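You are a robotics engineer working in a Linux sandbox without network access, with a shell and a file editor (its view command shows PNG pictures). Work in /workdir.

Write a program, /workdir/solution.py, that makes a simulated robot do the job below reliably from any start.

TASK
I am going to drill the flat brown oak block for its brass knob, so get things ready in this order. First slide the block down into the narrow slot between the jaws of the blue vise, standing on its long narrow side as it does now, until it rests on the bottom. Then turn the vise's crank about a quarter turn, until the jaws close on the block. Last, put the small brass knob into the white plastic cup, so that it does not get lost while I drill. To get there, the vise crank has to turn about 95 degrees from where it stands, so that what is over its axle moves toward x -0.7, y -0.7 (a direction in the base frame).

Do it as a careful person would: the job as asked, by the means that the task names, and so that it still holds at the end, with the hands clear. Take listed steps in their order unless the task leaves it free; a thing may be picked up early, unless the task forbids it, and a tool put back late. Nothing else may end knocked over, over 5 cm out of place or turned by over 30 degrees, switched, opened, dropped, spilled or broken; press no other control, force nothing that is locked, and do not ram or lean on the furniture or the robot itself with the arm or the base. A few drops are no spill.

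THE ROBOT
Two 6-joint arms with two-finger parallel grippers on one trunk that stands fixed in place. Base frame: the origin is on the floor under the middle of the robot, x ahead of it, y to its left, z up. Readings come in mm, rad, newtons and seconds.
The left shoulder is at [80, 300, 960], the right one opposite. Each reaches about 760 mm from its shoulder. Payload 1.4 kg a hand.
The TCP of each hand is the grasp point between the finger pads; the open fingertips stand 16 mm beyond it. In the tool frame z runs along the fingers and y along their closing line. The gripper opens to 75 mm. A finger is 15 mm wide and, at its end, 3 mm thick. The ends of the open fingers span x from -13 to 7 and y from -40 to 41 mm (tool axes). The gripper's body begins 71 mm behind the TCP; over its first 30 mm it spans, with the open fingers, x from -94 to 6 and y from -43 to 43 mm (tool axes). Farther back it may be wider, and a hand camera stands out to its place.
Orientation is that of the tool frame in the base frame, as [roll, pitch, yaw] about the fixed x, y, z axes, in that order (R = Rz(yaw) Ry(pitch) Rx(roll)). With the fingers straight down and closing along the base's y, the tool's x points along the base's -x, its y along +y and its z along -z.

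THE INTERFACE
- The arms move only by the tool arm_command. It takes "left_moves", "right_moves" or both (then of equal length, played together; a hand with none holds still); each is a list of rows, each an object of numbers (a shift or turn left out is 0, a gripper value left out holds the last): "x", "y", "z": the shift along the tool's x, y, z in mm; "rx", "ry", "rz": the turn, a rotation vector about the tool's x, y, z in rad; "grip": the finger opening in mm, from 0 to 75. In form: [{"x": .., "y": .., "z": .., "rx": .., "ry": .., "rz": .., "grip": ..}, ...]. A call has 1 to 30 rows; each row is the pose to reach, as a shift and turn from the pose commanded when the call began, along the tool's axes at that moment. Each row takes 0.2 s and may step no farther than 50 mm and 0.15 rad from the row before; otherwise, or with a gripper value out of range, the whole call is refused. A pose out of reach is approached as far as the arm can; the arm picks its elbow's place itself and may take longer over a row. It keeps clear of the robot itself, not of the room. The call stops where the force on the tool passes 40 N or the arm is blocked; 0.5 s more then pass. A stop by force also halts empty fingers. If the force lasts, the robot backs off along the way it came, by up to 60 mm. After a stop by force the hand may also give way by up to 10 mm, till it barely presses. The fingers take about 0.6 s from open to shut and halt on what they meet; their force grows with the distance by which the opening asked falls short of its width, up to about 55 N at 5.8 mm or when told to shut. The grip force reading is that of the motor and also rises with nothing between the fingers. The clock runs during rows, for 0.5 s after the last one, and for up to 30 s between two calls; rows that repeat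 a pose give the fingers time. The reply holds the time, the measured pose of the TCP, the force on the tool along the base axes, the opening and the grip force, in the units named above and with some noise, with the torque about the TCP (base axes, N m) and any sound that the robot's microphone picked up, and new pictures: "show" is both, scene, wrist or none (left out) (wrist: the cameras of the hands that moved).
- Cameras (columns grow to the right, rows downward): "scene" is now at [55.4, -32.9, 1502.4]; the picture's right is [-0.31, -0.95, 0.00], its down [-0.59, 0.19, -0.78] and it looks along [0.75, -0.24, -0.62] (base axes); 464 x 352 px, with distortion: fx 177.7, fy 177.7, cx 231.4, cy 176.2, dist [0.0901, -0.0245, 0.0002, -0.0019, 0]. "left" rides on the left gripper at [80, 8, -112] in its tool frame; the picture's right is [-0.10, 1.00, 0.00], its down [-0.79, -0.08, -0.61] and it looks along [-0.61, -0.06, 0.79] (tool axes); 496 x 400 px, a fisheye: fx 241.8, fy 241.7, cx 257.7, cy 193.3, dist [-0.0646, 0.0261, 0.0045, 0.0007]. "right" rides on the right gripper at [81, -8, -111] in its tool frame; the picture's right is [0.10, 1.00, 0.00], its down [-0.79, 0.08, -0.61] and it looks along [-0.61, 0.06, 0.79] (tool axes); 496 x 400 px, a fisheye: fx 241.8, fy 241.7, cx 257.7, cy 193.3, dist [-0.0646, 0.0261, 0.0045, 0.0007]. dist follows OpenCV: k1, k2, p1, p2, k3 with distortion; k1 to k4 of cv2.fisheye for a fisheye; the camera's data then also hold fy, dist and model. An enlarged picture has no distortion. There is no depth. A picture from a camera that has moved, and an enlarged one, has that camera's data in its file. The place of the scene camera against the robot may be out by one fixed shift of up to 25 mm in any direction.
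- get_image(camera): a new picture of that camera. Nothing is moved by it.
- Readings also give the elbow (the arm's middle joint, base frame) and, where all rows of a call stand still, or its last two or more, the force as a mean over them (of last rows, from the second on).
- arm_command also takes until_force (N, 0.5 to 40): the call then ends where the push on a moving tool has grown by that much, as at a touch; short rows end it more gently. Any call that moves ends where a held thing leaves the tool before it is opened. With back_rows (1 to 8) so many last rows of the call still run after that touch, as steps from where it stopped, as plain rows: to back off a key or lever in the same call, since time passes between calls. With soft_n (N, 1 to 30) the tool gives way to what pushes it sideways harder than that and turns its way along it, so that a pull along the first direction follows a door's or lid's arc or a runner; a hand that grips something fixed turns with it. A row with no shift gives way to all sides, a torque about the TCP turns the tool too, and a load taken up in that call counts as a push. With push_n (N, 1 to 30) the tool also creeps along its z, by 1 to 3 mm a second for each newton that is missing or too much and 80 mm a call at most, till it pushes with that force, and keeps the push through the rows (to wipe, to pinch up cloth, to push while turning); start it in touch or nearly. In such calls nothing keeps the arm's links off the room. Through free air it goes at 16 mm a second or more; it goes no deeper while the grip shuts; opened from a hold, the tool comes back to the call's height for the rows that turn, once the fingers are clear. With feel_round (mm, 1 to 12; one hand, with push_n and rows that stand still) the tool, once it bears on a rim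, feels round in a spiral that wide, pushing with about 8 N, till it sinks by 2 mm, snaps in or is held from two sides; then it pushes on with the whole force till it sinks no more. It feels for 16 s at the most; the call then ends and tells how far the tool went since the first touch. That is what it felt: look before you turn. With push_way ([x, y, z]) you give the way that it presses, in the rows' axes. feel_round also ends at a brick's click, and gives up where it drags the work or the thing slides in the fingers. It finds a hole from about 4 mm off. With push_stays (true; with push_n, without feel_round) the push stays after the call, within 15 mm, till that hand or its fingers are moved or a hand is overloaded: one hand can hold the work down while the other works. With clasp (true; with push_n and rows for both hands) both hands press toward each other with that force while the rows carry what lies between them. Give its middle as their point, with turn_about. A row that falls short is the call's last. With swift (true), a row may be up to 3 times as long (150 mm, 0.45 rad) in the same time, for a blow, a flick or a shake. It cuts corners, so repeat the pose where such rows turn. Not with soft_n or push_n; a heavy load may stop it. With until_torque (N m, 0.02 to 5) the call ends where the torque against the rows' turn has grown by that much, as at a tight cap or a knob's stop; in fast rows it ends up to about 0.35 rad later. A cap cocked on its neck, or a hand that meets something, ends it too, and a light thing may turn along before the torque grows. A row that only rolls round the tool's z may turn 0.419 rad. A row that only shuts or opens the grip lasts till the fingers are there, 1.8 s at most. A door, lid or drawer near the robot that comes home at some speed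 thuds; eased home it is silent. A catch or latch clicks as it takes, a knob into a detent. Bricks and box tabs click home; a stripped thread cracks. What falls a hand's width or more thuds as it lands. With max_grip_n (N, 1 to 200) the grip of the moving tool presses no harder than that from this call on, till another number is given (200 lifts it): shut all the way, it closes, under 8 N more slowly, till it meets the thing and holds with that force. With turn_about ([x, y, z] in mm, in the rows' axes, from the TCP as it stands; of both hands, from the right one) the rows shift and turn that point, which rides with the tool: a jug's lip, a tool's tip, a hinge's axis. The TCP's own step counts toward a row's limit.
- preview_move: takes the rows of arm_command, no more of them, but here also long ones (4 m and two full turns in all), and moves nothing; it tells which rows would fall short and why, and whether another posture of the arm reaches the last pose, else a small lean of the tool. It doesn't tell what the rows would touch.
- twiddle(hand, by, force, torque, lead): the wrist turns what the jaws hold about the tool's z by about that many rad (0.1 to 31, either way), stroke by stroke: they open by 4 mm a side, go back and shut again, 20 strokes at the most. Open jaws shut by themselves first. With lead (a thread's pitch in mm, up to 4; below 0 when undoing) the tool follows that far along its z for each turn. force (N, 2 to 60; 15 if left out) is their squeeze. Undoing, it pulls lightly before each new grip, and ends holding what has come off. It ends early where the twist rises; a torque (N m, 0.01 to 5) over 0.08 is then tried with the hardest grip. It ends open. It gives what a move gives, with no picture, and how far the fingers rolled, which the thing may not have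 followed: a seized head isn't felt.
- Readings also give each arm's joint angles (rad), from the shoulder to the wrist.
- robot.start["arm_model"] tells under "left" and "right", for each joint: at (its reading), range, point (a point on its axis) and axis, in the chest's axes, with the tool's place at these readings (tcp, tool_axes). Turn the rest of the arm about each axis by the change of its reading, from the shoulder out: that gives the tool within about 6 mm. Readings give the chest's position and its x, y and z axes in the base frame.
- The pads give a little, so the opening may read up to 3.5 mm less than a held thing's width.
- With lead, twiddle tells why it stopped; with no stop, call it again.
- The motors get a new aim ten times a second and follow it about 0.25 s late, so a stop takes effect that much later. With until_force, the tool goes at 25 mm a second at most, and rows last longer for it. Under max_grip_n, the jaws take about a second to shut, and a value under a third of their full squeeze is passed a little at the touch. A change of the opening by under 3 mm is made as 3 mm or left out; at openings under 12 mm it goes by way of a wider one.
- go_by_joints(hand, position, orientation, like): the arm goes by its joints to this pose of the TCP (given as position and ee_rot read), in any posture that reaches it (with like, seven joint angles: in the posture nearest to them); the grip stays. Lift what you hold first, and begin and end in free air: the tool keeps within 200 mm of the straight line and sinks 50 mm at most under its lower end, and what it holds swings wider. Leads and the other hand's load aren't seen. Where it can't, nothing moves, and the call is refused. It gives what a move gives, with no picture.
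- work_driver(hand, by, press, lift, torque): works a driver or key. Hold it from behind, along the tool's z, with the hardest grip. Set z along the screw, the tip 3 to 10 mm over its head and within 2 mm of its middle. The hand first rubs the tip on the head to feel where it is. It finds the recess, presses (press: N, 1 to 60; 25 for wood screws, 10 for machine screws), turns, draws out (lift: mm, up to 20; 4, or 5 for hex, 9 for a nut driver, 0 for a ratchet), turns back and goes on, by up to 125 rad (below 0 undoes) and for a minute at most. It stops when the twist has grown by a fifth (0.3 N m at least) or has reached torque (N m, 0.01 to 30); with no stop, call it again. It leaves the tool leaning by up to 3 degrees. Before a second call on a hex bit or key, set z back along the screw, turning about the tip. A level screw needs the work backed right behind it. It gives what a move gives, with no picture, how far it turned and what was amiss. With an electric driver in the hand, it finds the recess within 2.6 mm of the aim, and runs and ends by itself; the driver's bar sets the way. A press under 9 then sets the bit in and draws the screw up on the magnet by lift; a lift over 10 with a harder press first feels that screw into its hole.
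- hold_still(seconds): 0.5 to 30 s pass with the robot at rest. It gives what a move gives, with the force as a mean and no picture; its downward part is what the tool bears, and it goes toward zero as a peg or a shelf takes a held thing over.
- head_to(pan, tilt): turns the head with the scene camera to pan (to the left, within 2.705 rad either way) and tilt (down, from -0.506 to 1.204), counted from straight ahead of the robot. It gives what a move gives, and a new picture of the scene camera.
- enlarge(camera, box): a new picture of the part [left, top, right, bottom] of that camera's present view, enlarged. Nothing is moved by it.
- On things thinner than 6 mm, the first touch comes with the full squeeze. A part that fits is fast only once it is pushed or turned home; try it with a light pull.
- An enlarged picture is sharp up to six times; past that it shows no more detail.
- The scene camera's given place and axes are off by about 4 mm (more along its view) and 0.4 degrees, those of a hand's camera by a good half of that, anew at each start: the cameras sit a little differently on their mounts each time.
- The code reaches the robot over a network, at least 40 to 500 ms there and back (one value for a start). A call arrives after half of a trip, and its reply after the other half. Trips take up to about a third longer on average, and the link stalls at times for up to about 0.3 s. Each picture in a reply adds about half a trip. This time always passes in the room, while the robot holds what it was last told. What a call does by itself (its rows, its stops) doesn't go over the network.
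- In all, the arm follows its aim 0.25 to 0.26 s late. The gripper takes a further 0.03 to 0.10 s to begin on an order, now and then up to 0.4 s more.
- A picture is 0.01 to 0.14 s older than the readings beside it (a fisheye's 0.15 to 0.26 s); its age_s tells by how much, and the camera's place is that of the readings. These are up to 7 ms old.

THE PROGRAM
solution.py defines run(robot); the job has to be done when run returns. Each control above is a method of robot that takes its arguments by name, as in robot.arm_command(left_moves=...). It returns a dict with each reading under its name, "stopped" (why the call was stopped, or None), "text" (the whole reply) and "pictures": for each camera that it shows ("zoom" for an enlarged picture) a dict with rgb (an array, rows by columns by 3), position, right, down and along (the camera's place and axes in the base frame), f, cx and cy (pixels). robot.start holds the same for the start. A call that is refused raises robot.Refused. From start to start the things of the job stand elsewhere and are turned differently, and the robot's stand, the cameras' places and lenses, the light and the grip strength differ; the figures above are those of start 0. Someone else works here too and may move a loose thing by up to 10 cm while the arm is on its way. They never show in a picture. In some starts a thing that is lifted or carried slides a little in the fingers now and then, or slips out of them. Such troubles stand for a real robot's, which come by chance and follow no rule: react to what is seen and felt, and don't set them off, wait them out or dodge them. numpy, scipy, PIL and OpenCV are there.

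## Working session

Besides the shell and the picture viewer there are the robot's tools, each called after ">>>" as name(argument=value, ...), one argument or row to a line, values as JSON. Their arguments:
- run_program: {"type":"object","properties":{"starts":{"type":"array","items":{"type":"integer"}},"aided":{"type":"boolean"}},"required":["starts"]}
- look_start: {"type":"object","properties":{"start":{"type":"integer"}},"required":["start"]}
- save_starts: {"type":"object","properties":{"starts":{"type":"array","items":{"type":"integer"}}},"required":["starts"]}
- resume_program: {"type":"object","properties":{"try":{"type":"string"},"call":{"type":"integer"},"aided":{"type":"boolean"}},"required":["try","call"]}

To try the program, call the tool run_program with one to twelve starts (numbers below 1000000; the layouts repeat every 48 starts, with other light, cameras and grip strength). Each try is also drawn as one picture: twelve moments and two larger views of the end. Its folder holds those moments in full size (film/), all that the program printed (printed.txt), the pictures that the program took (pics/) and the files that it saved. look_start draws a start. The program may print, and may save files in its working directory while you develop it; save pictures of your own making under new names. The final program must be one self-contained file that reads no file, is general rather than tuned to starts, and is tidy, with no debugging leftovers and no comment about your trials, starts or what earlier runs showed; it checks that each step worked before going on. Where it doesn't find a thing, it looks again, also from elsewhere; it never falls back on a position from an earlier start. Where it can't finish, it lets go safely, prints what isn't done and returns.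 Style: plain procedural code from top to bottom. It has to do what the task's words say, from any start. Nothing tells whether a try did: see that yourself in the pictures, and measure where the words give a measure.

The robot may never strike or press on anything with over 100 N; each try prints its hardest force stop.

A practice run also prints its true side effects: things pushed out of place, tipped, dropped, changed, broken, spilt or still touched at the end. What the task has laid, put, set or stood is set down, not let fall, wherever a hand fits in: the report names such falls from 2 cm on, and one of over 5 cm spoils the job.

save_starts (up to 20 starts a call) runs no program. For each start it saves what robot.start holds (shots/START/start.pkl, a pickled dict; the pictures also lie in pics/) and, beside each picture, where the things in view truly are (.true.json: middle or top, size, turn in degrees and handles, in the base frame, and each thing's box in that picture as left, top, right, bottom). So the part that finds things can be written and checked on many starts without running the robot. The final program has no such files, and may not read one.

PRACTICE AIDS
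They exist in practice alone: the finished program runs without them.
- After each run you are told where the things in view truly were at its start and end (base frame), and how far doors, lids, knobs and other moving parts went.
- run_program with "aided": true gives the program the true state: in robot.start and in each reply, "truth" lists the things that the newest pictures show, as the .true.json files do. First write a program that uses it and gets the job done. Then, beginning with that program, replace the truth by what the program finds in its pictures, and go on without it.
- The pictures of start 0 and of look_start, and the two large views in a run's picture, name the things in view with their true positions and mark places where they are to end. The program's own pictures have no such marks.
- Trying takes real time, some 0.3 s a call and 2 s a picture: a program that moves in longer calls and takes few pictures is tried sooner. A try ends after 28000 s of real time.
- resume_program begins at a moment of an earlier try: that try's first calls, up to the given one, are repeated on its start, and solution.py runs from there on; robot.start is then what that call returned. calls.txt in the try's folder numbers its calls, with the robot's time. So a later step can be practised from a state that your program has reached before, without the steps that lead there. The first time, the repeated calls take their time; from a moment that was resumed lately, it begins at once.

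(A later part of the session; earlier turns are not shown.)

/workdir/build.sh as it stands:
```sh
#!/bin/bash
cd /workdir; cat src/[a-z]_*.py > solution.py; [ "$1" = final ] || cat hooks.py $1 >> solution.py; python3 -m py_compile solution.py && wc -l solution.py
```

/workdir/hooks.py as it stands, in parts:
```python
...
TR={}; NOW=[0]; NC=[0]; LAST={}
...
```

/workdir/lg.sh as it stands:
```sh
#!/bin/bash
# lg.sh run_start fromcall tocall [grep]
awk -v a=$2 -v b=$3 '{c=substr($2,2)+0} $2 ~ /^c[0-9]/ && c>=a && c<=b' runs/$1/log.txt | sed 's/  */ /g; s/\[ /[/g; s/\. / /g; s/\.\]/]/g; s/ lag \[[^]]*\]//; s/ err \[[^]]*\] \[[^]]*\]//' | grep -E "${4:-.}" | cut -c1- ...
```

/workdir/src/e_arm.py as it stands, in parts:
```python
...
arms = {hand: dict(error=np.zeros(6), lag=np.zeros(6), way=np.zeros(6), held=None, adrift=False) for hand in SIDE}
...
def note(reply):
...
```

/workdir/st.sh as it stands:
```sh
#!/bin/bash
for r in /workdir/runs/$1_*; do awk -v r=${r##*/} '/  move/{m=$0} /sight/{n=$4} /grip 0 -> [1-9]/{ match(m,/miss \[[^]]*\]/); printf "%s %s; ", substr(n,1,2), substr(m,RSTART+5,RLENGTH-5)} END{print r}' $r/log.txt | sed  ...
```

>>> run_program(
  starts=[52,55,57,58,60,61,62,64],
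  aided=true,
)

```text
start 52: the program ran to its end; ended at 171 s after 139 calls; force stops 0; side effects: none; picture: runs/043_start52/film.png
truly, at the start (base frame, mm): oak block middle [590.0, 99.0, 917.0], turned 167.0 degrees; vise jaws top [564.0, 270.0, 958.0], turned -90.0 degrees; vise crank middle [413.0, 270.0, 960.0], turned to 0.0 degrees (shut 0.0, open 360.0); cabinet knob middle [678.0, -190.0, 893.0], turned -132.0 degrees; oil measuring cup middle [662.0, -76.0, 930.0], turned -163.0 degrees; vise jaw middle [519.0, 270.0, 968.0], slid to 0.0 (shut 0.0, open 42.0); drive sprocket middle [680.0, -326.0, 886.0], turned 90.0 degrees; drive sprocket middle [680.0, -466.0, 886.0], turned 90.0 degrees
truly, at the end (base frame, mm): oak block middle [566.0, 268.0, 995.0], turned -91.0 degrees; vise crank middle [415.0, 241.0, 925.0], turned to 99.0 degrees (shut 0.0, open 360.0); cabinet knob middle [661.0, -64.0, 898.0], turned 74.0 degrees; oil measuring cup middle [663.0, -75.0, 930.0], turned -163.0 degrees; vise jaw middle [521.0, 270.0, 968.0], slid to 1.3 (shut 0.0, open 42.0)
truly, parts that move: vise crank turns from 0 (shut) to 360 (open) degrees: 0 at the start, -0.5 to 99.1 on the way, 99 at the end; vise jaw slides from 0 (shut) to 42 (open) mm: 0 at the start, 0 to 1.3 on the way, 1.3 at the end; rag cabinet top drawer slides from 0 (shut) to 392 (open) mm: -0 at the start, -0 to -0 on the way, -0 at the end; spray bottle trigger turns from 0 (shut) to 20 (open) degrees: -0 at the start, -0 to -0 on the way, -0 at the end; rag cabinet second drawer slides from 0 (shut) to 392 (open) mm: 0 at the start, 0 to 0 on the way, 0 at the end
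Done.
t 170 calls 139

start 55: the program ran to its end; ended at 143 s after 126 calls; force stops 0; side effects: none; picture: runs/043_start55/film.png
truly, at the start (base frame, mm): oak block middle [634.0, -129.0, 917.0], turned -34.0 degrees; vise jaws top [731.0, 4.0, 958.0], turned -135.0 degrees; vise crank middle [625.0, 111.0, 960.0], turned to 0.0 degrees (shut 0.0, open 360.0); cabinet knob middle [542.0, -206.0, 893.0], turned -27.0 degrees; oil measuring cup middle [618.0, -311.0, 930.0], turned 95.0 degrees; drive sprocket middle [402.0, -489.0, 886.0], turned 45.0 degrees; drive sprocket middle [501.0, -390.0, 886.0], turned 45.0 degrees; rag cabinet top drawer middle [631.0, -349.0, 713.0], slid to -0.0 (shut 0.0, open 392.0); valve cover middle [550.0, -581.0, 902.0], turned 45.0 degrees; vise jaw middle [700.0, 36.0, 968.0], slid to 0.0 (shut 0.0, open 42.0)
truly, at the end (base frame, mm): oak block middle [736.0, 6.0, 995.0], turned 50.0 degrees; vise crank middle [605.0, 89.0, 926.0], turned to 97.8 degrees (shut 0.0, open 360.0); cabinet knob middle [611.0, -310.0, 897.0], turned -41.0 degrees; oil measuring cup middle [618.0, -311.0, 930.0], turned 95.0 degrees; drive sprocket middle [402.0, -489.0, 886.0], turned 45.0 degrees; drive sprocket middle [501.0, -390.0, 886.0], turned 45.0 degrees; valve cover middle [550.0, -581.0, 902.0], turned 45.0 degrees; washer heat dial middle [-1.0, -748.0, 800.0], turned to -0.0 degrees (shut 0.0, open 80.0)
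truly, parts that move: vise crank turns from 0 (shut) to 360 (open) degrees: 0 at the start, -0.2 to 97.8 on the way, 97.8 at the end; rag cabinet top drawer slides from 0 (shut) to 392 (open) mm: -0 at the start, -0 to -0 on the way, -0 at the end; vise jaw slides from 0 (shut) to 42 (open) mm: 0 at the start, 0 to 1.2 on the way, 1.2 at the end; spray bottle trigger turns from 0 (shut) to 20 (open) degrees: -0 at the start, -0 to -0 on the way, -0 at the end; washer heat dial turns from 0 (shut) to 80 (open) degrees: -0 at the start, -0 to -0 on the way, -0 at the end; rag cabinet second drawer slides from 0 (shut) to 392 (open) mm: 0 at the start, 0 to 0 on the way, 0 at the end
Done.
t 142 calls 126

start 57: the program ran to its end; ended at 189 s after 158 calls; force stops 0; side effects: none; picture: runs/043_start57/film.png
truly, at the start (base frame, mm): oak block middle [630.0, -124.0, 917.0], turned 5.0 degrees; vise jaws top [731.0, 4.0, 958.0], turned -135.0 degrees; vise crank middle [625.0, 111.0, 960.0], turned to 0.0 degrees (shut 0.0, open 360.0); cabinet knob middle [566.0, -303.0, 893.0], turned 139.0 degrees; oil measuring cup middle [739.0, -220.0, 930.0], turned 46.0 degrees; drive sprocket middle [482.0, -409.0, 886.0], turned 45.0 degrees; drive sprocket middle [383.0, -508.0, 886.0], turned 45.0 degrees; rag cabinet top drawer middle [631.0, -349.0, 713.0], slid to -0.0 (shut 0.0, open 392.0); valve cover middle [532.0, -600.0, 902.0], turned 45.0 degrees; vise jaw middle [700.0, 36.0, 968.0], slid to 0.0 (shut 0.0, open 42.0)
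truly, at the end (base frame, mm): oak block middle [736.0, 3.0, 995.0], turned 45.0 degrees; vise crank middle [605.0, 89.0, 927.0], turned to 96.7 degrees (shut 0.0, open 360.0); cabinet knob middle [743.0, -220.0, 897.0], turned 126.0 degrees; oil measuring cup middle [739.0, -220.0, 930.0], turned 46.0 degrees; drive sprocket middle [383.0, -508.0, 886.0], turned 45.0 degrees; drive sprocket middle [482.0, -409.0, 886.0], turned 45.0 degrees; valve cover middle [532.0, -600.0, 902.0], turned 45.0 degrees; washer heat dial middle [-1.0, -748.0, 800.0], turned to -0.0 degrees (shut 0.0, open 80.0)
truly, parts that move: vise crank turns from 0 (shut) to 360 (open) degrees: 0 at the start, -0.3 to 96.7 on the way, 96.7 at the end; rag cabinet top drawer slides from 0 (shut) to 392 (open) mm: -0 at the start, -0 to -0 on the way, -0 at the end; vise jaw slides from 0 (shut) to 42 (open) mm: 0 at the start, 0 to 1.3 on the way, 1.3 at the end; washer heat dial turns from 0 (shut) to 80 (open) degrees: -0 at the start, -0 to -0 on the way, -0 at the end; spray bottle trigger turns from 0 (shut) to 20 (open) degrees: -0 at the start, -0 to -0 on the way, -0 at the end; rag cabinet second drawer slides from 0 (shut) to 392 (open) mm: 0 at the start, 0 to 0 on the way, 0 at the end; hand cleaner pump slides from 0 (shut) to 15 (open) mm: -0 at the start, -0 to -0 on the way, -0 at the end
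Trouble: a pose is out of the arm's reach
Trouble: the fingers did not close on the knob
Done.
t 188 calls 158

start 58: the program ran to its end; ended at 189 s after 150 calls; force stops 0; side effects: none; picture: runs/043_start58/film.png
truly, at the start (base frame, mm): oak block middle [604.0, -157.0, 917.0], turned -156.0 degrees; vise jaws top [767.0, 40.0, 958.0], turned -135.0 degrees; vise crank middle [660.0, 146.0, 960.0], turned to 0.0 degrees (shut 0.0, open 360.0); cabinet knob middle [508.0, -267.0, 893.0], turned -23.0 degrees; oil measuring cup middle [663.0, -372.0, 930.0], turned -85.0 degrees; drive sprocket middle [436.0, -455.0, 886.0], turned 45.0 degrees; drive sprocket middle [337.0, -554.0, 886.0], turned 45.0 degrees; valve cover middle [486.0, -646.0, 902.0], turned 45.0 degrees; rag cabinet top drawer middle [667.0, -313.0, 713.0], slid to -0.0 (shut 0.0, open 392.0); vise jaw middle [735.0, 71.0, 968.0], slid to 0.0 (shut 0.0, open 42.0)
truly, at the end (base frame, mm): oak block middle [770.0, 37.0, 995.0], turned -134.0 degrees; vise crank middle [640.0, 124.0, 926.0], turned to 97.4 degrees (shut 0.0, open 360.0); cabinet knob middle [676.0, -373.0, 897.0], turned -9.0 degrees; oil measuring cup middle [666.0, -373.0, 930.0], turned -85.0 degrees; drive sprocket middle [337.0, -554.0, 886.0], turned 45.0 degrees; drive sprocket middle [436.0, -455.0, 886.0], turned 45.0 degrees; valve cover middle [486.0, -646.0, 902.0], turned 45.0 degrees; washer heat dial middle [34.0, -713.0, 800.0], turned to -0.0 degrees (shut 0.0, open 80.0)
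truly, parts that move: vise crank turns from 0 (shut) to 360 (open) degrees: 0 at the start, -0.1 to 97.4 on the way, 97.4 at the end; rag cabinet top drawer slides from 0 (shut) to 392 (open) mm: -0 at the start, -0 to -0 on the way, -0 at the end; vise jaw slides from 0 (shut) to 42 (open) mm: 0 at the start, 0 to 1.2 on the way, 1.2 at the end; washer heat dial turns from 0 (shut) to 80 (open) degrees: -0 at the start, -0 to -0 on the way, -0 at the end; rag cabinet second drawer slides from 0 (shut) to 392 (open) mm: 0 at the start, 0 to 0 on the way, 0 at the end; spray bottle trigger turns from 0 (shut) to 20 (open) degrees: -0 at the start, -0 to -0 on the way, -0 at the end; hand cleaner pump slides from 0 (shut) to 15 (open) mm: -0 at the start, -0 to -0 on the way, -0 at the end
Done.
t 187 calls 150

start 60: the program ran to its end; ended at 157 s after 141 calls; force stops 0; side effects: none; picture: runs/043_start60/film.png
truly, at the start (base frame, mm): oak block middle [647.0, -105.0, 917.0], turned 5.0 degrees; vise jaws top [731.0, 4.0, 958.0], turned -135.0 degrees; vise crank middle [625.0, 111.0, 960.0], turned to 0.0 degrees (shut 0.0, open 360.0); cabinet knob middle [524.0, -299.0, 893.0], turned -8.0 degrees; oil measuring cup middle [610.0, -385.0, 930.0], turned -94.0 degrees; drive sprocket middle [455.0, -436.0, 886.0], turned 45.0 degrees; drive sprocket middle [356.0, -535.0, 886.0], turned 45.0 degrees; rag cabinet top drawer middle [631.0, -349.0, 713.0], slid to -0.0 (shut 0.0, open 392.0); valve cover middle [504.0, -627.0, 902.0], turned 45.0 degrees; vise jaw middle [700.0, 36.0, 968.0], slid to 0.0 (shut 0.0, open 42.0)
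truly, at the end (base frame, mm): oak block middle [737.0, 5.0, 995.0], turned 46.0 degrees; vise crank middle [605.0, 89.0, 926.0], turned to 97.1 degrees (shut 0.0, open 360.0); cabinet knob middle [524.0, -303.0, 893.0], turned -11.0 degrees; oil measuring cup middle [628.0, -480.0, 930.0], turned -93.0 degrees; drive sprocket middle [356.0, -535.0, 886.0], turned 45.0 degrees; drive sprocket middle [455.0, -436.0, 886.0], turned 45.0 degrees; valve cover middle [504.0, -627.0, 902.0], turned 45.0 degrees; washer heat dial middle [-1.0, -748.0, 800.0], turned to -0.0 degrees (shut 0.0, open 80.0)
truly, parts that move: vise crank turns from 0 (shut) to 360 (open) degrees: 0 at the start, 0 to 97.1 on the way, 97.1 at the end; rag cabinet top drawer slides from 0 (shut) to 392 (open) mm: -0 at the start, -0 to -0 on the way, -0 at the end; vise jaw slides from 0 (shut) to 42 (open) mm: 0 at the start, 0 to 1.3 on the way, 1.3 at the end; washer heat dial turns from 0 (shut) to 80 (open) degrees: -0 at the start, -0 to -0 on the way, -0 at the end; spray bottle trigger turns from 0 (shut) to 20 (open) degrees: -0 at the start, -0 to -0 on the way, -0 at the end; rag cabinet second drawer slides from 0 (shut) to 392 (open) mm: 0 at the start, 0 to 0 on the way, 0 at the end
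Trouble: the cup is out of reach
Trouble: the cup is out of reach
Trouble: the cup is out of reach
Trouble: the cup is out of reach
Trouble: the cup is out of reach
Trouble: the cup is out of reach
Not done: the knob is not in the cup.
t 157 calls 141

start 61: the program ran to its end; ended at 193 s after 161 calls; force stops 0; side effects: none; picture: runs/043_start61/film.png
truly, at the start (base frame, mm): oak block middle [513.0, -233.0, 917.0], turned -131.0 degrees; vise jaws top [696.0, -31.0, 958.0], turned -135.0 degrees; vise crank middle [589.0, 75.0, 960.0], turned to 0.0 degrees (shut 0.0, open 360.0); oil measuring cup middle [664.0, -267.0, 930.0], turned 87.0 degrees; drive sprocket middle [424.0, -467.0, 886.0], turned 45.0 degrees; drive sprocket middle [325.0, -566.0, 886.0], turned 45.0 degrees; rag cabinet top drawer middle [596.0, -384.0, 713.0], slid to -0.0 (shut 0.0, open 392.0); valve cover middle [474.0, -658.0, 902.0], turned 45.0 degrees; vise jaw middle [664.0, 0.0, 968.0], slid to 0.0 (shut 0.0, open 42.0)
truly, at the end (base frame, mm): oak block middle [701.0, -33.0, 995.0], turned -135.0 degrees; vise crank middle [569.0, 53.0, 928.0], turned to 94.6 degrees (shut 0.0, open 360.0); cabinet knob middle [689.0, -265.0, 898.0], turned 115.0 degrees; oil measuring cup middle [672.0, -268.0, 930.0], turned 86.0 degrees; drive sprocket middle [325.0, -566.0, 886.0], turned 45.0 degrees; drive sprocket middle [424.0, -467.0, 886.0], turned 45.0 degrees; valve cover middle [474.0, -658.0, 902.0], turned 45.0 degrees
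truly, parts that move: vise crank turns from 0 (shut) to 360 (open) degrees: 0 at the start, -0.1 to 94.6 on the way, 94.6 at the end; rag cabinet top drawer slides from 0 (shut) to 392 (open) mm: -0 at the start, -0 to -0 on the way, -0 at the end; vise jaw slides from 0 (shut) to 42 (open) mm: 0 at the start, 0 to 1.2 on the way, 1.2 at the end; rag cabinet second drawer slides from 0 (shut) to 392 (open) mm: 0 at the start, 0 to 0 on the way, 0 at the end; spray bottle trigger turns from 0 (shut) to 20 (open) degrees: -0 at the start, -0 to -0 on the way, -0 at the end
Done.
t 192 calls 161

start 62: the program ran to its end; ended at 159 s after 122 calls; force stops 0; side effects: none; picture: runs/043_start62/film.png
truly, at the start (base frame, mm): oak block middle [561.0, -203.0, 917.0], turned 149.0 degrees; vise jaws top [731.0, 4.0, 958.0], turned -135.0 degrees; vise crank middle [625.0, 111.0, 960.0], turned to 0.0 degrees (shut 0.0, open 360.0); cabinet knob middle [455.0, -296.0, 893.0], turned -18.0 degrees; oil measuring cup middle [553.0, -395.0, 930.0], turned -38.0 degrees; drive sprocket middle [386.0, -505.0, 886.0], turned 45.0 degrees; drive sprocket middle [287.0, -604.0, 886.0], turned 45.0 degrees; rag cabinet top drawer middle [631.0, -349.0, 713.0], slid to -0.0 (shut 0.0, open 392.0); vise jaw middle [700.0, 36.0, 968.0], slid to 0.0 (shut 0.0, open 42.0); valve cover middle [436.0, -696.0, 902.0], turned 45.0 degrees
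truly, at the end (base frame, mm): oak block middle [737.0, 6.0, 995.0], turned -135.0 degrees; vise crank middle [605.0, 89.0, 926.0], turned to 97.4 degrees (shut 0.0, open 360.0); cabinet knob middle [561.0, -405.0, 898.0], turned 84.0 degrees; oil measuring cup middle [557.0, -397.0, 930.0], turned -39.0 degrees; drive sprocket middle [287.0, -604.0, 886.0], turned 45.0 degrees; drive sprocket middle [386.0, -505.0, 886.0], turned 45.0 degrees; valve cover middle [436.0, -696.0, 902.0], turned 45.0 degrees; washer heat dial middle [-1.0, -748.0, 800.0], turned to -0.0 degrees (shut 0.0, open 80.0)
truly, parts that move: vise crank turns from 0 (shut) to 360 (open) degrees: 0 at the start, 0 to 97.5 on the way, 97.4 at the end; rag cabinet top drawer slides from 0 (shut) to 392 (open) mm: -0 at the start, -0 to -0 on the way, -0 at the end; vise jaw slides from 0 (shut) to 42 (open) mm: 0 at the start, 0 to 1.3 on the way, 1.3 at the end; spray bottle trigger turns from 0 (shut) to 20 (open) degrees: -0 at the start, -0 to -0 on the way, -0 at the end; washer heat dial turns from 0 (shut) to 80 (open) degrees: -0 at the start, -0 to -0 on the way, -0 at the end; rag cabinet second drawer slides from 0 (shut) to 392 (open) mm: 0 at the start, 0 to 0 on the way, 0 at the end
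Done.
t 158 calls 122

start 64: the program ran to its end; ended at 151 s after 133 calls; force stops 0; side effects: none; picture: runs/043_start64/film.png
truly, at the start (base frame, mm): oak block middle [528.0, -229.0, 917.0], turned 174.0 degrees; vise jaws top [731.0, 4.0, 958.0], turned -135.0 degrees; vise crank middle [625.0, 111.0, 960.0], turned to 0.0 degrees (shut 0.0, open 360.0); cabinet knob middle [472.0, -281.0, 893.0], turned -125.0 degrees; oil measuring cup middle [513.0, -402.0, 930.0], turned 18.0 degrees; drive sprocket middle [388.0, -503.0, 886.0], turned 45.0 degrees; drive sprocket middle [289.0, -602.0, 886.0], turned 45.0 degrees; rag cabinet top drawer middle [631.0, -349.0, 713.0], slid to -0.0 (shut 0.0, open 392.0); vise jaw middle [700.0, 36.0, 968.0], slid to 0.0 (shut 0.0, open 42.0); valve cover middle [438.0, -694.0, 902.0], turned 45.0 degrees
truly, at the end (base frame, mm): oak block middle [734.0, 4.0, 995.0], turned -134.0 degrees; vise crank middle [605.0, 89.0, 926.0], turned to 98.0 degrees (shut 0.0, open 360.0); cabinet knob middle [528.0, -416.0, 897.0], turned -142.0 degrees; oil measuring cup middle [513.0, -416.0, 930.0], turned 21.0 degrees; drive sprocket middle [289.0, -602.0, 886.0], turned 45.0 degrees; drive sprocket middle [388.0, -503.0, 886.0], turned 45.0 degrees; valve cover middle [438.0, -694.0, 902.0], turned 45.0 degrees; washer heat dial middle [-1.0, -748.0, 800.0], turned to -0.0 degrees (shut 0.0, open 80.0)
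truly, parts that move: vise crank turns from 0 (shut) to 360 (open) degrees: 0 at the start, -0.1 to 98 on the way, 98 at the end; rag cabinet top drawer slides from 0 (shut) to 392 (open) mm: -0 at the start, -0 to -0 on the way, -0 at the end; vise jaw slides from 0 (shut) to 42 (open) mm: 0 at the start, 0 to 1.2 on the way, 1.2 at the end; washer heat dial turns from 0 (shut) to 80 (open) degrees: -0 at the start, -0 to -0 on the way, -0 at the end; rag cabinet second drawer slides from 0 (shut) to 392 (open) mm: 0 at the start, 0 to 0 on the way, 0 at the end; spray bottle trigger turns from 0 (shut) to 20 (open) degrees: -0 at the start, -0 to -0 on the way, -0 at the end
Done.
t 148 calls 133
```

```bash
cd /workdir; ./st.sh 043; ./lg.sh 043_start57 85 140 | grep -v travel | cut -c1-130; for s in 61 64; do grep -A9 -m1 "sight cup" runs/043_start$s/log.txt | sed 's/  */ /g; s/\[ /[/g; s/ lag \[[^]]*\]//; s/ err \[[^]]*\] \[[^]]*\]//' | cut -c1-150; grep "find cup" runs/043_start$s/log.txt | tail -1; done
```

```text
bl [-0.2 1. -0.6]; cr [-1.2 0.3 0.3]; kn [-2.5 -1. 6.8]; 043_start52
bl [0.2 0.6 0.2]; cr [-0. -0.4 0.9]; kn [0.2 0.6 7.7]; 043_start55
bl [0.5 -0.7 0.4]; cr [-0.2 -0.1 -1.3]; kn [1.2 -0.3 9.1]; 043_start57
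bl [-0.2 -1.2 -1. ]; bl [0.6 0.5 -0.4]; cr [0.7 1.1 -0.7]; kn [0.5 1.2 9.1]; 043_start58
bl [-0. -0.4 -0.1]; cr [-0.1 -0.3 -0.4]; kn [-0.5 -0.2 8.6]; 043_start60
bl [-1.1 -0.7 0.9]; bl [0.3 -0.5 0.4]; cr [-0.3 -0.1 -0.1]; kn [0.7 1.2 6.7]; 043_start61
bl [0.3 -0. 0.8]; cr [-0.6 -0.2 -1.5]; kn [-0.4 -1.6 7.1]; 043_start62
bl [-0.9 -0.4 0.7]; cr [-0. -0.7 0.1]; kn [-0.1 -1. 10.4]; 043_start64
106.4 c93 sight crank sup 0.74 0.81 d [-2.6 -8.3 -1.2] angle 88.4 true 88.5 jaw 0.8 
113.5 c96 wound read 93.2 angle 88.4 true 96.7 jaw 1.3
114.6 c97 grip 55 -> 55.2
114.6 c97 TROUBLE in move a pose is out of the arm's reach
115.4 c98 grip 55.2 -> 55.2
123.8 c101 crank angle 96.6 true 96.7 jaw 1.3
123.8 c103 find cup True [162.8 -154.6 -27.1] | true [164 -153.2 -28 ]
123.8 c105 find knob True [97.5 -335.5 -63.2] | true [100.4 -334.2 -65 ]
127.0 c106 grip 56 -> 54.4
131.4 c108 sight knob sup 0.97 0.80 d [-2.5 -5.8 17.7] [97.8 -337.2 -63.7] | true [100.4 -334.2 -65 ] 
133.3 c109 move [89 -345 -23] miss [1 -1.2 1 ] 0.3 F [1 1 2]
133.3 c110 sight knob sup 0.94 0.76 d [-1.2 -0.6 -1.1] [97.8 -337.4 -63.5] | true [100.4 -334.2 -65 ] 
134.9 c111 move [95 -340 -55] miss [1.4 0.5 0 ] 0.3 F [3 0 2]
134.9 c112 sight knob sup 0.91 0.72 d [-2.6 0.8 -0.1] [99.4 -335.2 -63.6] | true [100.4 -334.2 -65 ] 
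137.1 c114 move [96 -338 -55] miss [-0.6 0.2 -1.1] 0.2 F [-5 0 -0]
137.1 c115 sight knob sup 0.90 0.74 d [0.6 -0.2 0.7] [99.4 -334.1 -64 ] | true [100.4 -334.2 -65 ] 
138.7 c116 move [96 -337 -68] miss [1 0.6 10.1] 0.5 F [2 -2 8]
138.7 c117 sight knob sup 0.90 0.75 d [0.3 0.1 -0.3] [99.6 -333.9 -64.2] | true [100.4 -334.2 -65 ] 
140.2 c118 grip 0 -> 0.0
140.2 c118 TROUBLE in grasp the fingers did not close on the knob
141.5 c119 grip 50 -> 50.0
148.1 c123 find cup True [163.2 -154.4 -27.3] | true [164 -153.2 -28 ]
148.1 c125 find knob True [91.7 -346.1 -63.2] | true [94 -344.8 -65 ]
150.6 c126 grip 56 -> 56.2
154.9 c128 sight knob sup 0.98 0.80 d [-4 -5.3 16.3] [92.1 -347.5 -63.5] | true [94 -344.8 -65 ] 
157.6 c130 move [83 -356 -22] miss [-0.6 -0.6 -1.1] 0.3 F [0 -0 0]
157.6 c131 sight knob sup 0.93 0.80 d [-1.2 -0.1 0.2] [92.1 -347.8 -63.7] | true [94 -344.8 -65 ] 
160.2 c133 move [89 -351 -55] miss [-0.7 0.5 0.4] 0.3 F [-5 -1 -1]
160.2 c134 sight knob sup 0.91 0.77 d [-3.3 1.2 -0.3] [93.7 -346.9 -63.8] | true [94 -344.8 -65 ] 
163.2 c137 move [91 -350 -55] miss [-0.4 -0.4 -1.6] 0.3 F [4 -0 3]
163.2 c138 sight knob sup 0.91 0.71 d [0.7 -1.1 -0 ] [93.2 -346.3 -63.9] | true [94 -344.8 -65 ] 
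164.8 c139 move [90 -349 -68] miss [1.2 -0.3 9.1] 0.3 F [3 -1 7]
164.8 c140 sight knob sup 0.91 0.74 d [0.3 -0.1 0.9] [93.3 -345.7 -64.3] | true [94 -344.8 -65 ] 
175.7 c147 sight cup sup 0.91 0.83 d [6. -3.9 -7.5] [144. -190.2 -27.3] | true [144.2 -189.4 -28. ] KNOB [99.1 -240.2 67.4] | true [94.8 -238.9 71. ]
178.7 c149 move [143. -192. 63.] miss [-0.7 -0.4 -1.5] 0.3 F [-10. -2. -4.]
178.7 c150 sight cup sup 0.93 0.74 d [2. 1.2 1.6] [144.6 -188.6 -28.1] | true [144.2 -189.4 -28. ] KNOB [144.8 -187.9 60.6] | true [138.6 -189.4 62. ]
181.6 c152 move [143. -190. 36.] miss [0.1 -0.4 -5.7] 0.7 F [-0. 0. -3.]
182.7 c153 move [143. -190. 18.] miss [0.8 0.3 7.3] 0.9 F [7. 1. 2.]
183.7 c154 grip 42 -> 41.5
183.7 c154 released
185.6 c155 move [143. -190. 77.] miss [-2.3 -0.4 3.6] 0.4 F [-12. -1. -6.]
186.9 c156 move [94. -243. 78.] miss [2.1 2.1 -5. ] 1.1 F [10. 0. 3.]
192.0 c157 travel right [2. 16. -7. 1. -6. 1.]
192.0 c159 find cup True [ 150.4 -184.9  -27.7] | true [ 150.6 -184.4  -28. ]
133.3 c114 sight cup sup 0.99 0.81 d [-15. -15.5 -5.9] [132.1 -445.1 -28.3] | true [142.8 -451.6 -28. ] KNOB [68.3 -515.2 64.3] | true [78.5 -523. 69.
136.4 c116 move [130. -447. 65.] miss [-0.7 0.3 -0.7] 0.4 F [-4. 0. -2.]
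136.4 c117 sight cup sup 0.98 0.81 d [0.7 -3.2 0.9] [131.8 -444.9 -29. ] | true [142.8 -451.6 -28. ] KNOB [132.9 -447.5 56.5] | true [140.7 -453.7 60.
139.0 c119 move [129. -447. 35.] miss [0.6 0.1 3.5] 0.3 F [10. -2. 2.]
140.4 c120 move [129. -447. 16.] miss [-1.4 -0.9 -2.9] 0.3 F [6. -1. 1.]
141.2 c121 grip 42 -> 41.7
141.2 c121 released
143.2 c122 move [129. -447. 79.] miss [-0.7 0.1 3.8] 0.3 F [-7. 2. -4.]
144.4 c123 move [71. -484. 80.] miss [-0.9 1.8 -2.6] 0.6 F [8. -2. 4.]
147.6 c124 travel right [3. 7. -13. 10. 8. 3.]
147.6 c126 find cup True [ 140.8 -452.5  -28.1] | true [ 142.8 -451.6  -28. ]
```

```bash
cd /workdir; sed -n 115,119p runs/043_start57/calls.txt; cat > e25.py <<'E'
def _run(robot):
    note(robot.start); ims=[]
    def shot():
        r=robot.get_image(camera='right'); ims.append(cv2.resize(np.asarray(r['pictures']['right']['rgb'])[90:260,170:350,::-1],None,fx=2.2,fy=2.2,interpolation=cv2.INTER_CUBIC))
        z=robot.enlarge(camera='scene',box=[220,170,310,240]); cv2.imwrite('z%d.png'%len(ims),np.asarray(z['pictures']['zoom']['rgb'])[:,:,::-1])
    shot(); print(arms['right']['read'][:3,3],np.degrees(np.arccos(-arms['right']['read'][2,2])))
    for g in (38,32,28,22,0):
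        r=note(robot.arm_command(right_moves=[{'grip':g}]*2,max_grip_n=200)); print(g,r['right_gripper_width'],r['right_position'],r['right_contact_force'],TR['cabinet knob']['centre']); shot()
    cv2.imwrite('seq.png',np.vstack([np.hstack(ims[:3]),np.hstack(ims[3:])]))
E
./build.sh e25.py
```

```text
115 137.3 s get_image
116 138.7 s arm_command
117 138.9 s get_image
118 140.2 s arm_command
119 141.5 s arm_command
1518 solution.py
```

>>> resume_program(
  try="043_start57",
  call=117,
  aided=true,
)

```text
start 57: the program ran to its end; ended at 149 s after 17 calls; force stops 0; side effects: none; picture: runs/044_start57/film.png
truly, at the start (base frame, mm): oak block middle [630.0, -124.0, 917.0], turned 5.0 degrees; vise jaws top [731.0, 4.0, 958.0], turned -135.0 degrees; vise crank middle [625.0, 111.0, 960.0], turned to 0.0 degrees (shut 0.0, open 360.0); cabinet knob middle [566.0, -303.0, 893.0], turned 139.0 degrees; oil measuring cup middle [739.0, -220.0, 930.0], turned 46.0 degrees; drive sprocket middle [482.0, -409.0, 886.0], turned 45.0 degrees; drive sprocket middle [383.0, -508.0, 886.0], turned 45.0 degrees; rag cabinet top drawer middle [631.0, -349.0, 713.0], slid to -0.0 (shut 0.0, open 392.0); valve cover middle [532.0, -600.0, 902.0], turned 45.0 degrees; vise jaw middle [700.0, 36.0, 968.0], slid to 0.0 (shut 0.0, open 42.0)
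truly, at the end (base frame, mm): oak block middle [736.0, 3.0, 995.0], turned 45.0 degrees; vise jaws top [731.0, 4.0, 958.0], turned -135.0 degrees; vise crank middle [605.0, 89.0, 927.0], turned to 96.7 degrees (shut 0.0, open 360.0); cabinet knob middle [515.0, -315.0, 893.0], turned -89.0 degrees; oil measuring cup middle [739.0, -220.0, 930.0], turned 46.0 degrees; drive sprocket middle [482.0, -409.0, 886.0], turned 45.0 degrees; rag cabinet top drawer middle [631.0, -349.0, 713.0], slid to -0.0 (shut 0.0, open 392.0); valve cover middle [532.0, -600.0, 902.0], turned 45.0 degrees; flower pot middle [877.0, -283.0, 925.0], turned 45.0 degrees; flower pot middle [863.0, -523.0, 925.0], turned 45.0 degrees; vise jaw middle [701.0, 35.0, 968.0], slid to 1.3 (shut 0.0, open 42.0); sponge middle [887.0, -80.0, 896.0]; spray bottle middle [728.0, -658.0, 1015.0], turned -135.0 degrees; rag cabinet second drawer middle [627.0, -344.0, 507.0], slid to 0.0 (shut 0.0, open 392.0); spray bottle trigger middle [754.0, -632.0, 1105.0], turned to -0.0 degrees (shut 0.0, open 20.0); measuring jug middle [1025.0, -247.0, 952.0], turned 45.0 degrees
truly, parts that move: vise crank turns from 0 (shut) to 360 (open) degrees: 0 at the start, -0.3 to 96.7 on the way, 96.7 at the end; rag cabinet top drawer slides from 0 (shut) to 392 (open) mm: -0 at the start, -0 to -0 on the way, -0 at the end; vise jaw slides from 0 (shut) to 42 (open) mm: 0 at the start, 0 to 1.3 on the way, 1.3 at the end; spray bottle trigger turns from 0 (shut) to 20 (open) degrees: -0 at the start, -0 to -0 on the way, -0 at the end; rag cabinet second drawer slides from 0 (shut) to 392 (open) mm: 0 at the start, 0 to 0 on the way, 0 at the end
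[ 573.4 -304.8  891. ] 30.09558808407134
38 38.8 [574.2, -305.0, 891.2] [1.9, 0.5, 7.0] [566.0, -303.0, 893.0]
32 31.8 [574.7, -304.9, 890.9] [1.3, -0.2, 6.9] [564.0, -307.0, 893.0]
28 28.4 [575.1, -304.8, 890.8] [-5.6, -0.1, 4.8] [564.0, -306.0, 894.0]
22 22.4 [581.1, -305.4, 891.9] [0.3, -0.6, 0.2] [515.0, -315.0, 893.0]
0 0.0 [580.5, -305.3, 891.6] [-3.1, -0.5, -0.8] [515.0, -315.0, 893.0]
t 148 calls 17 146.3 c12 STOP row 1 (right hand): the held thing left the tool; the comman
```

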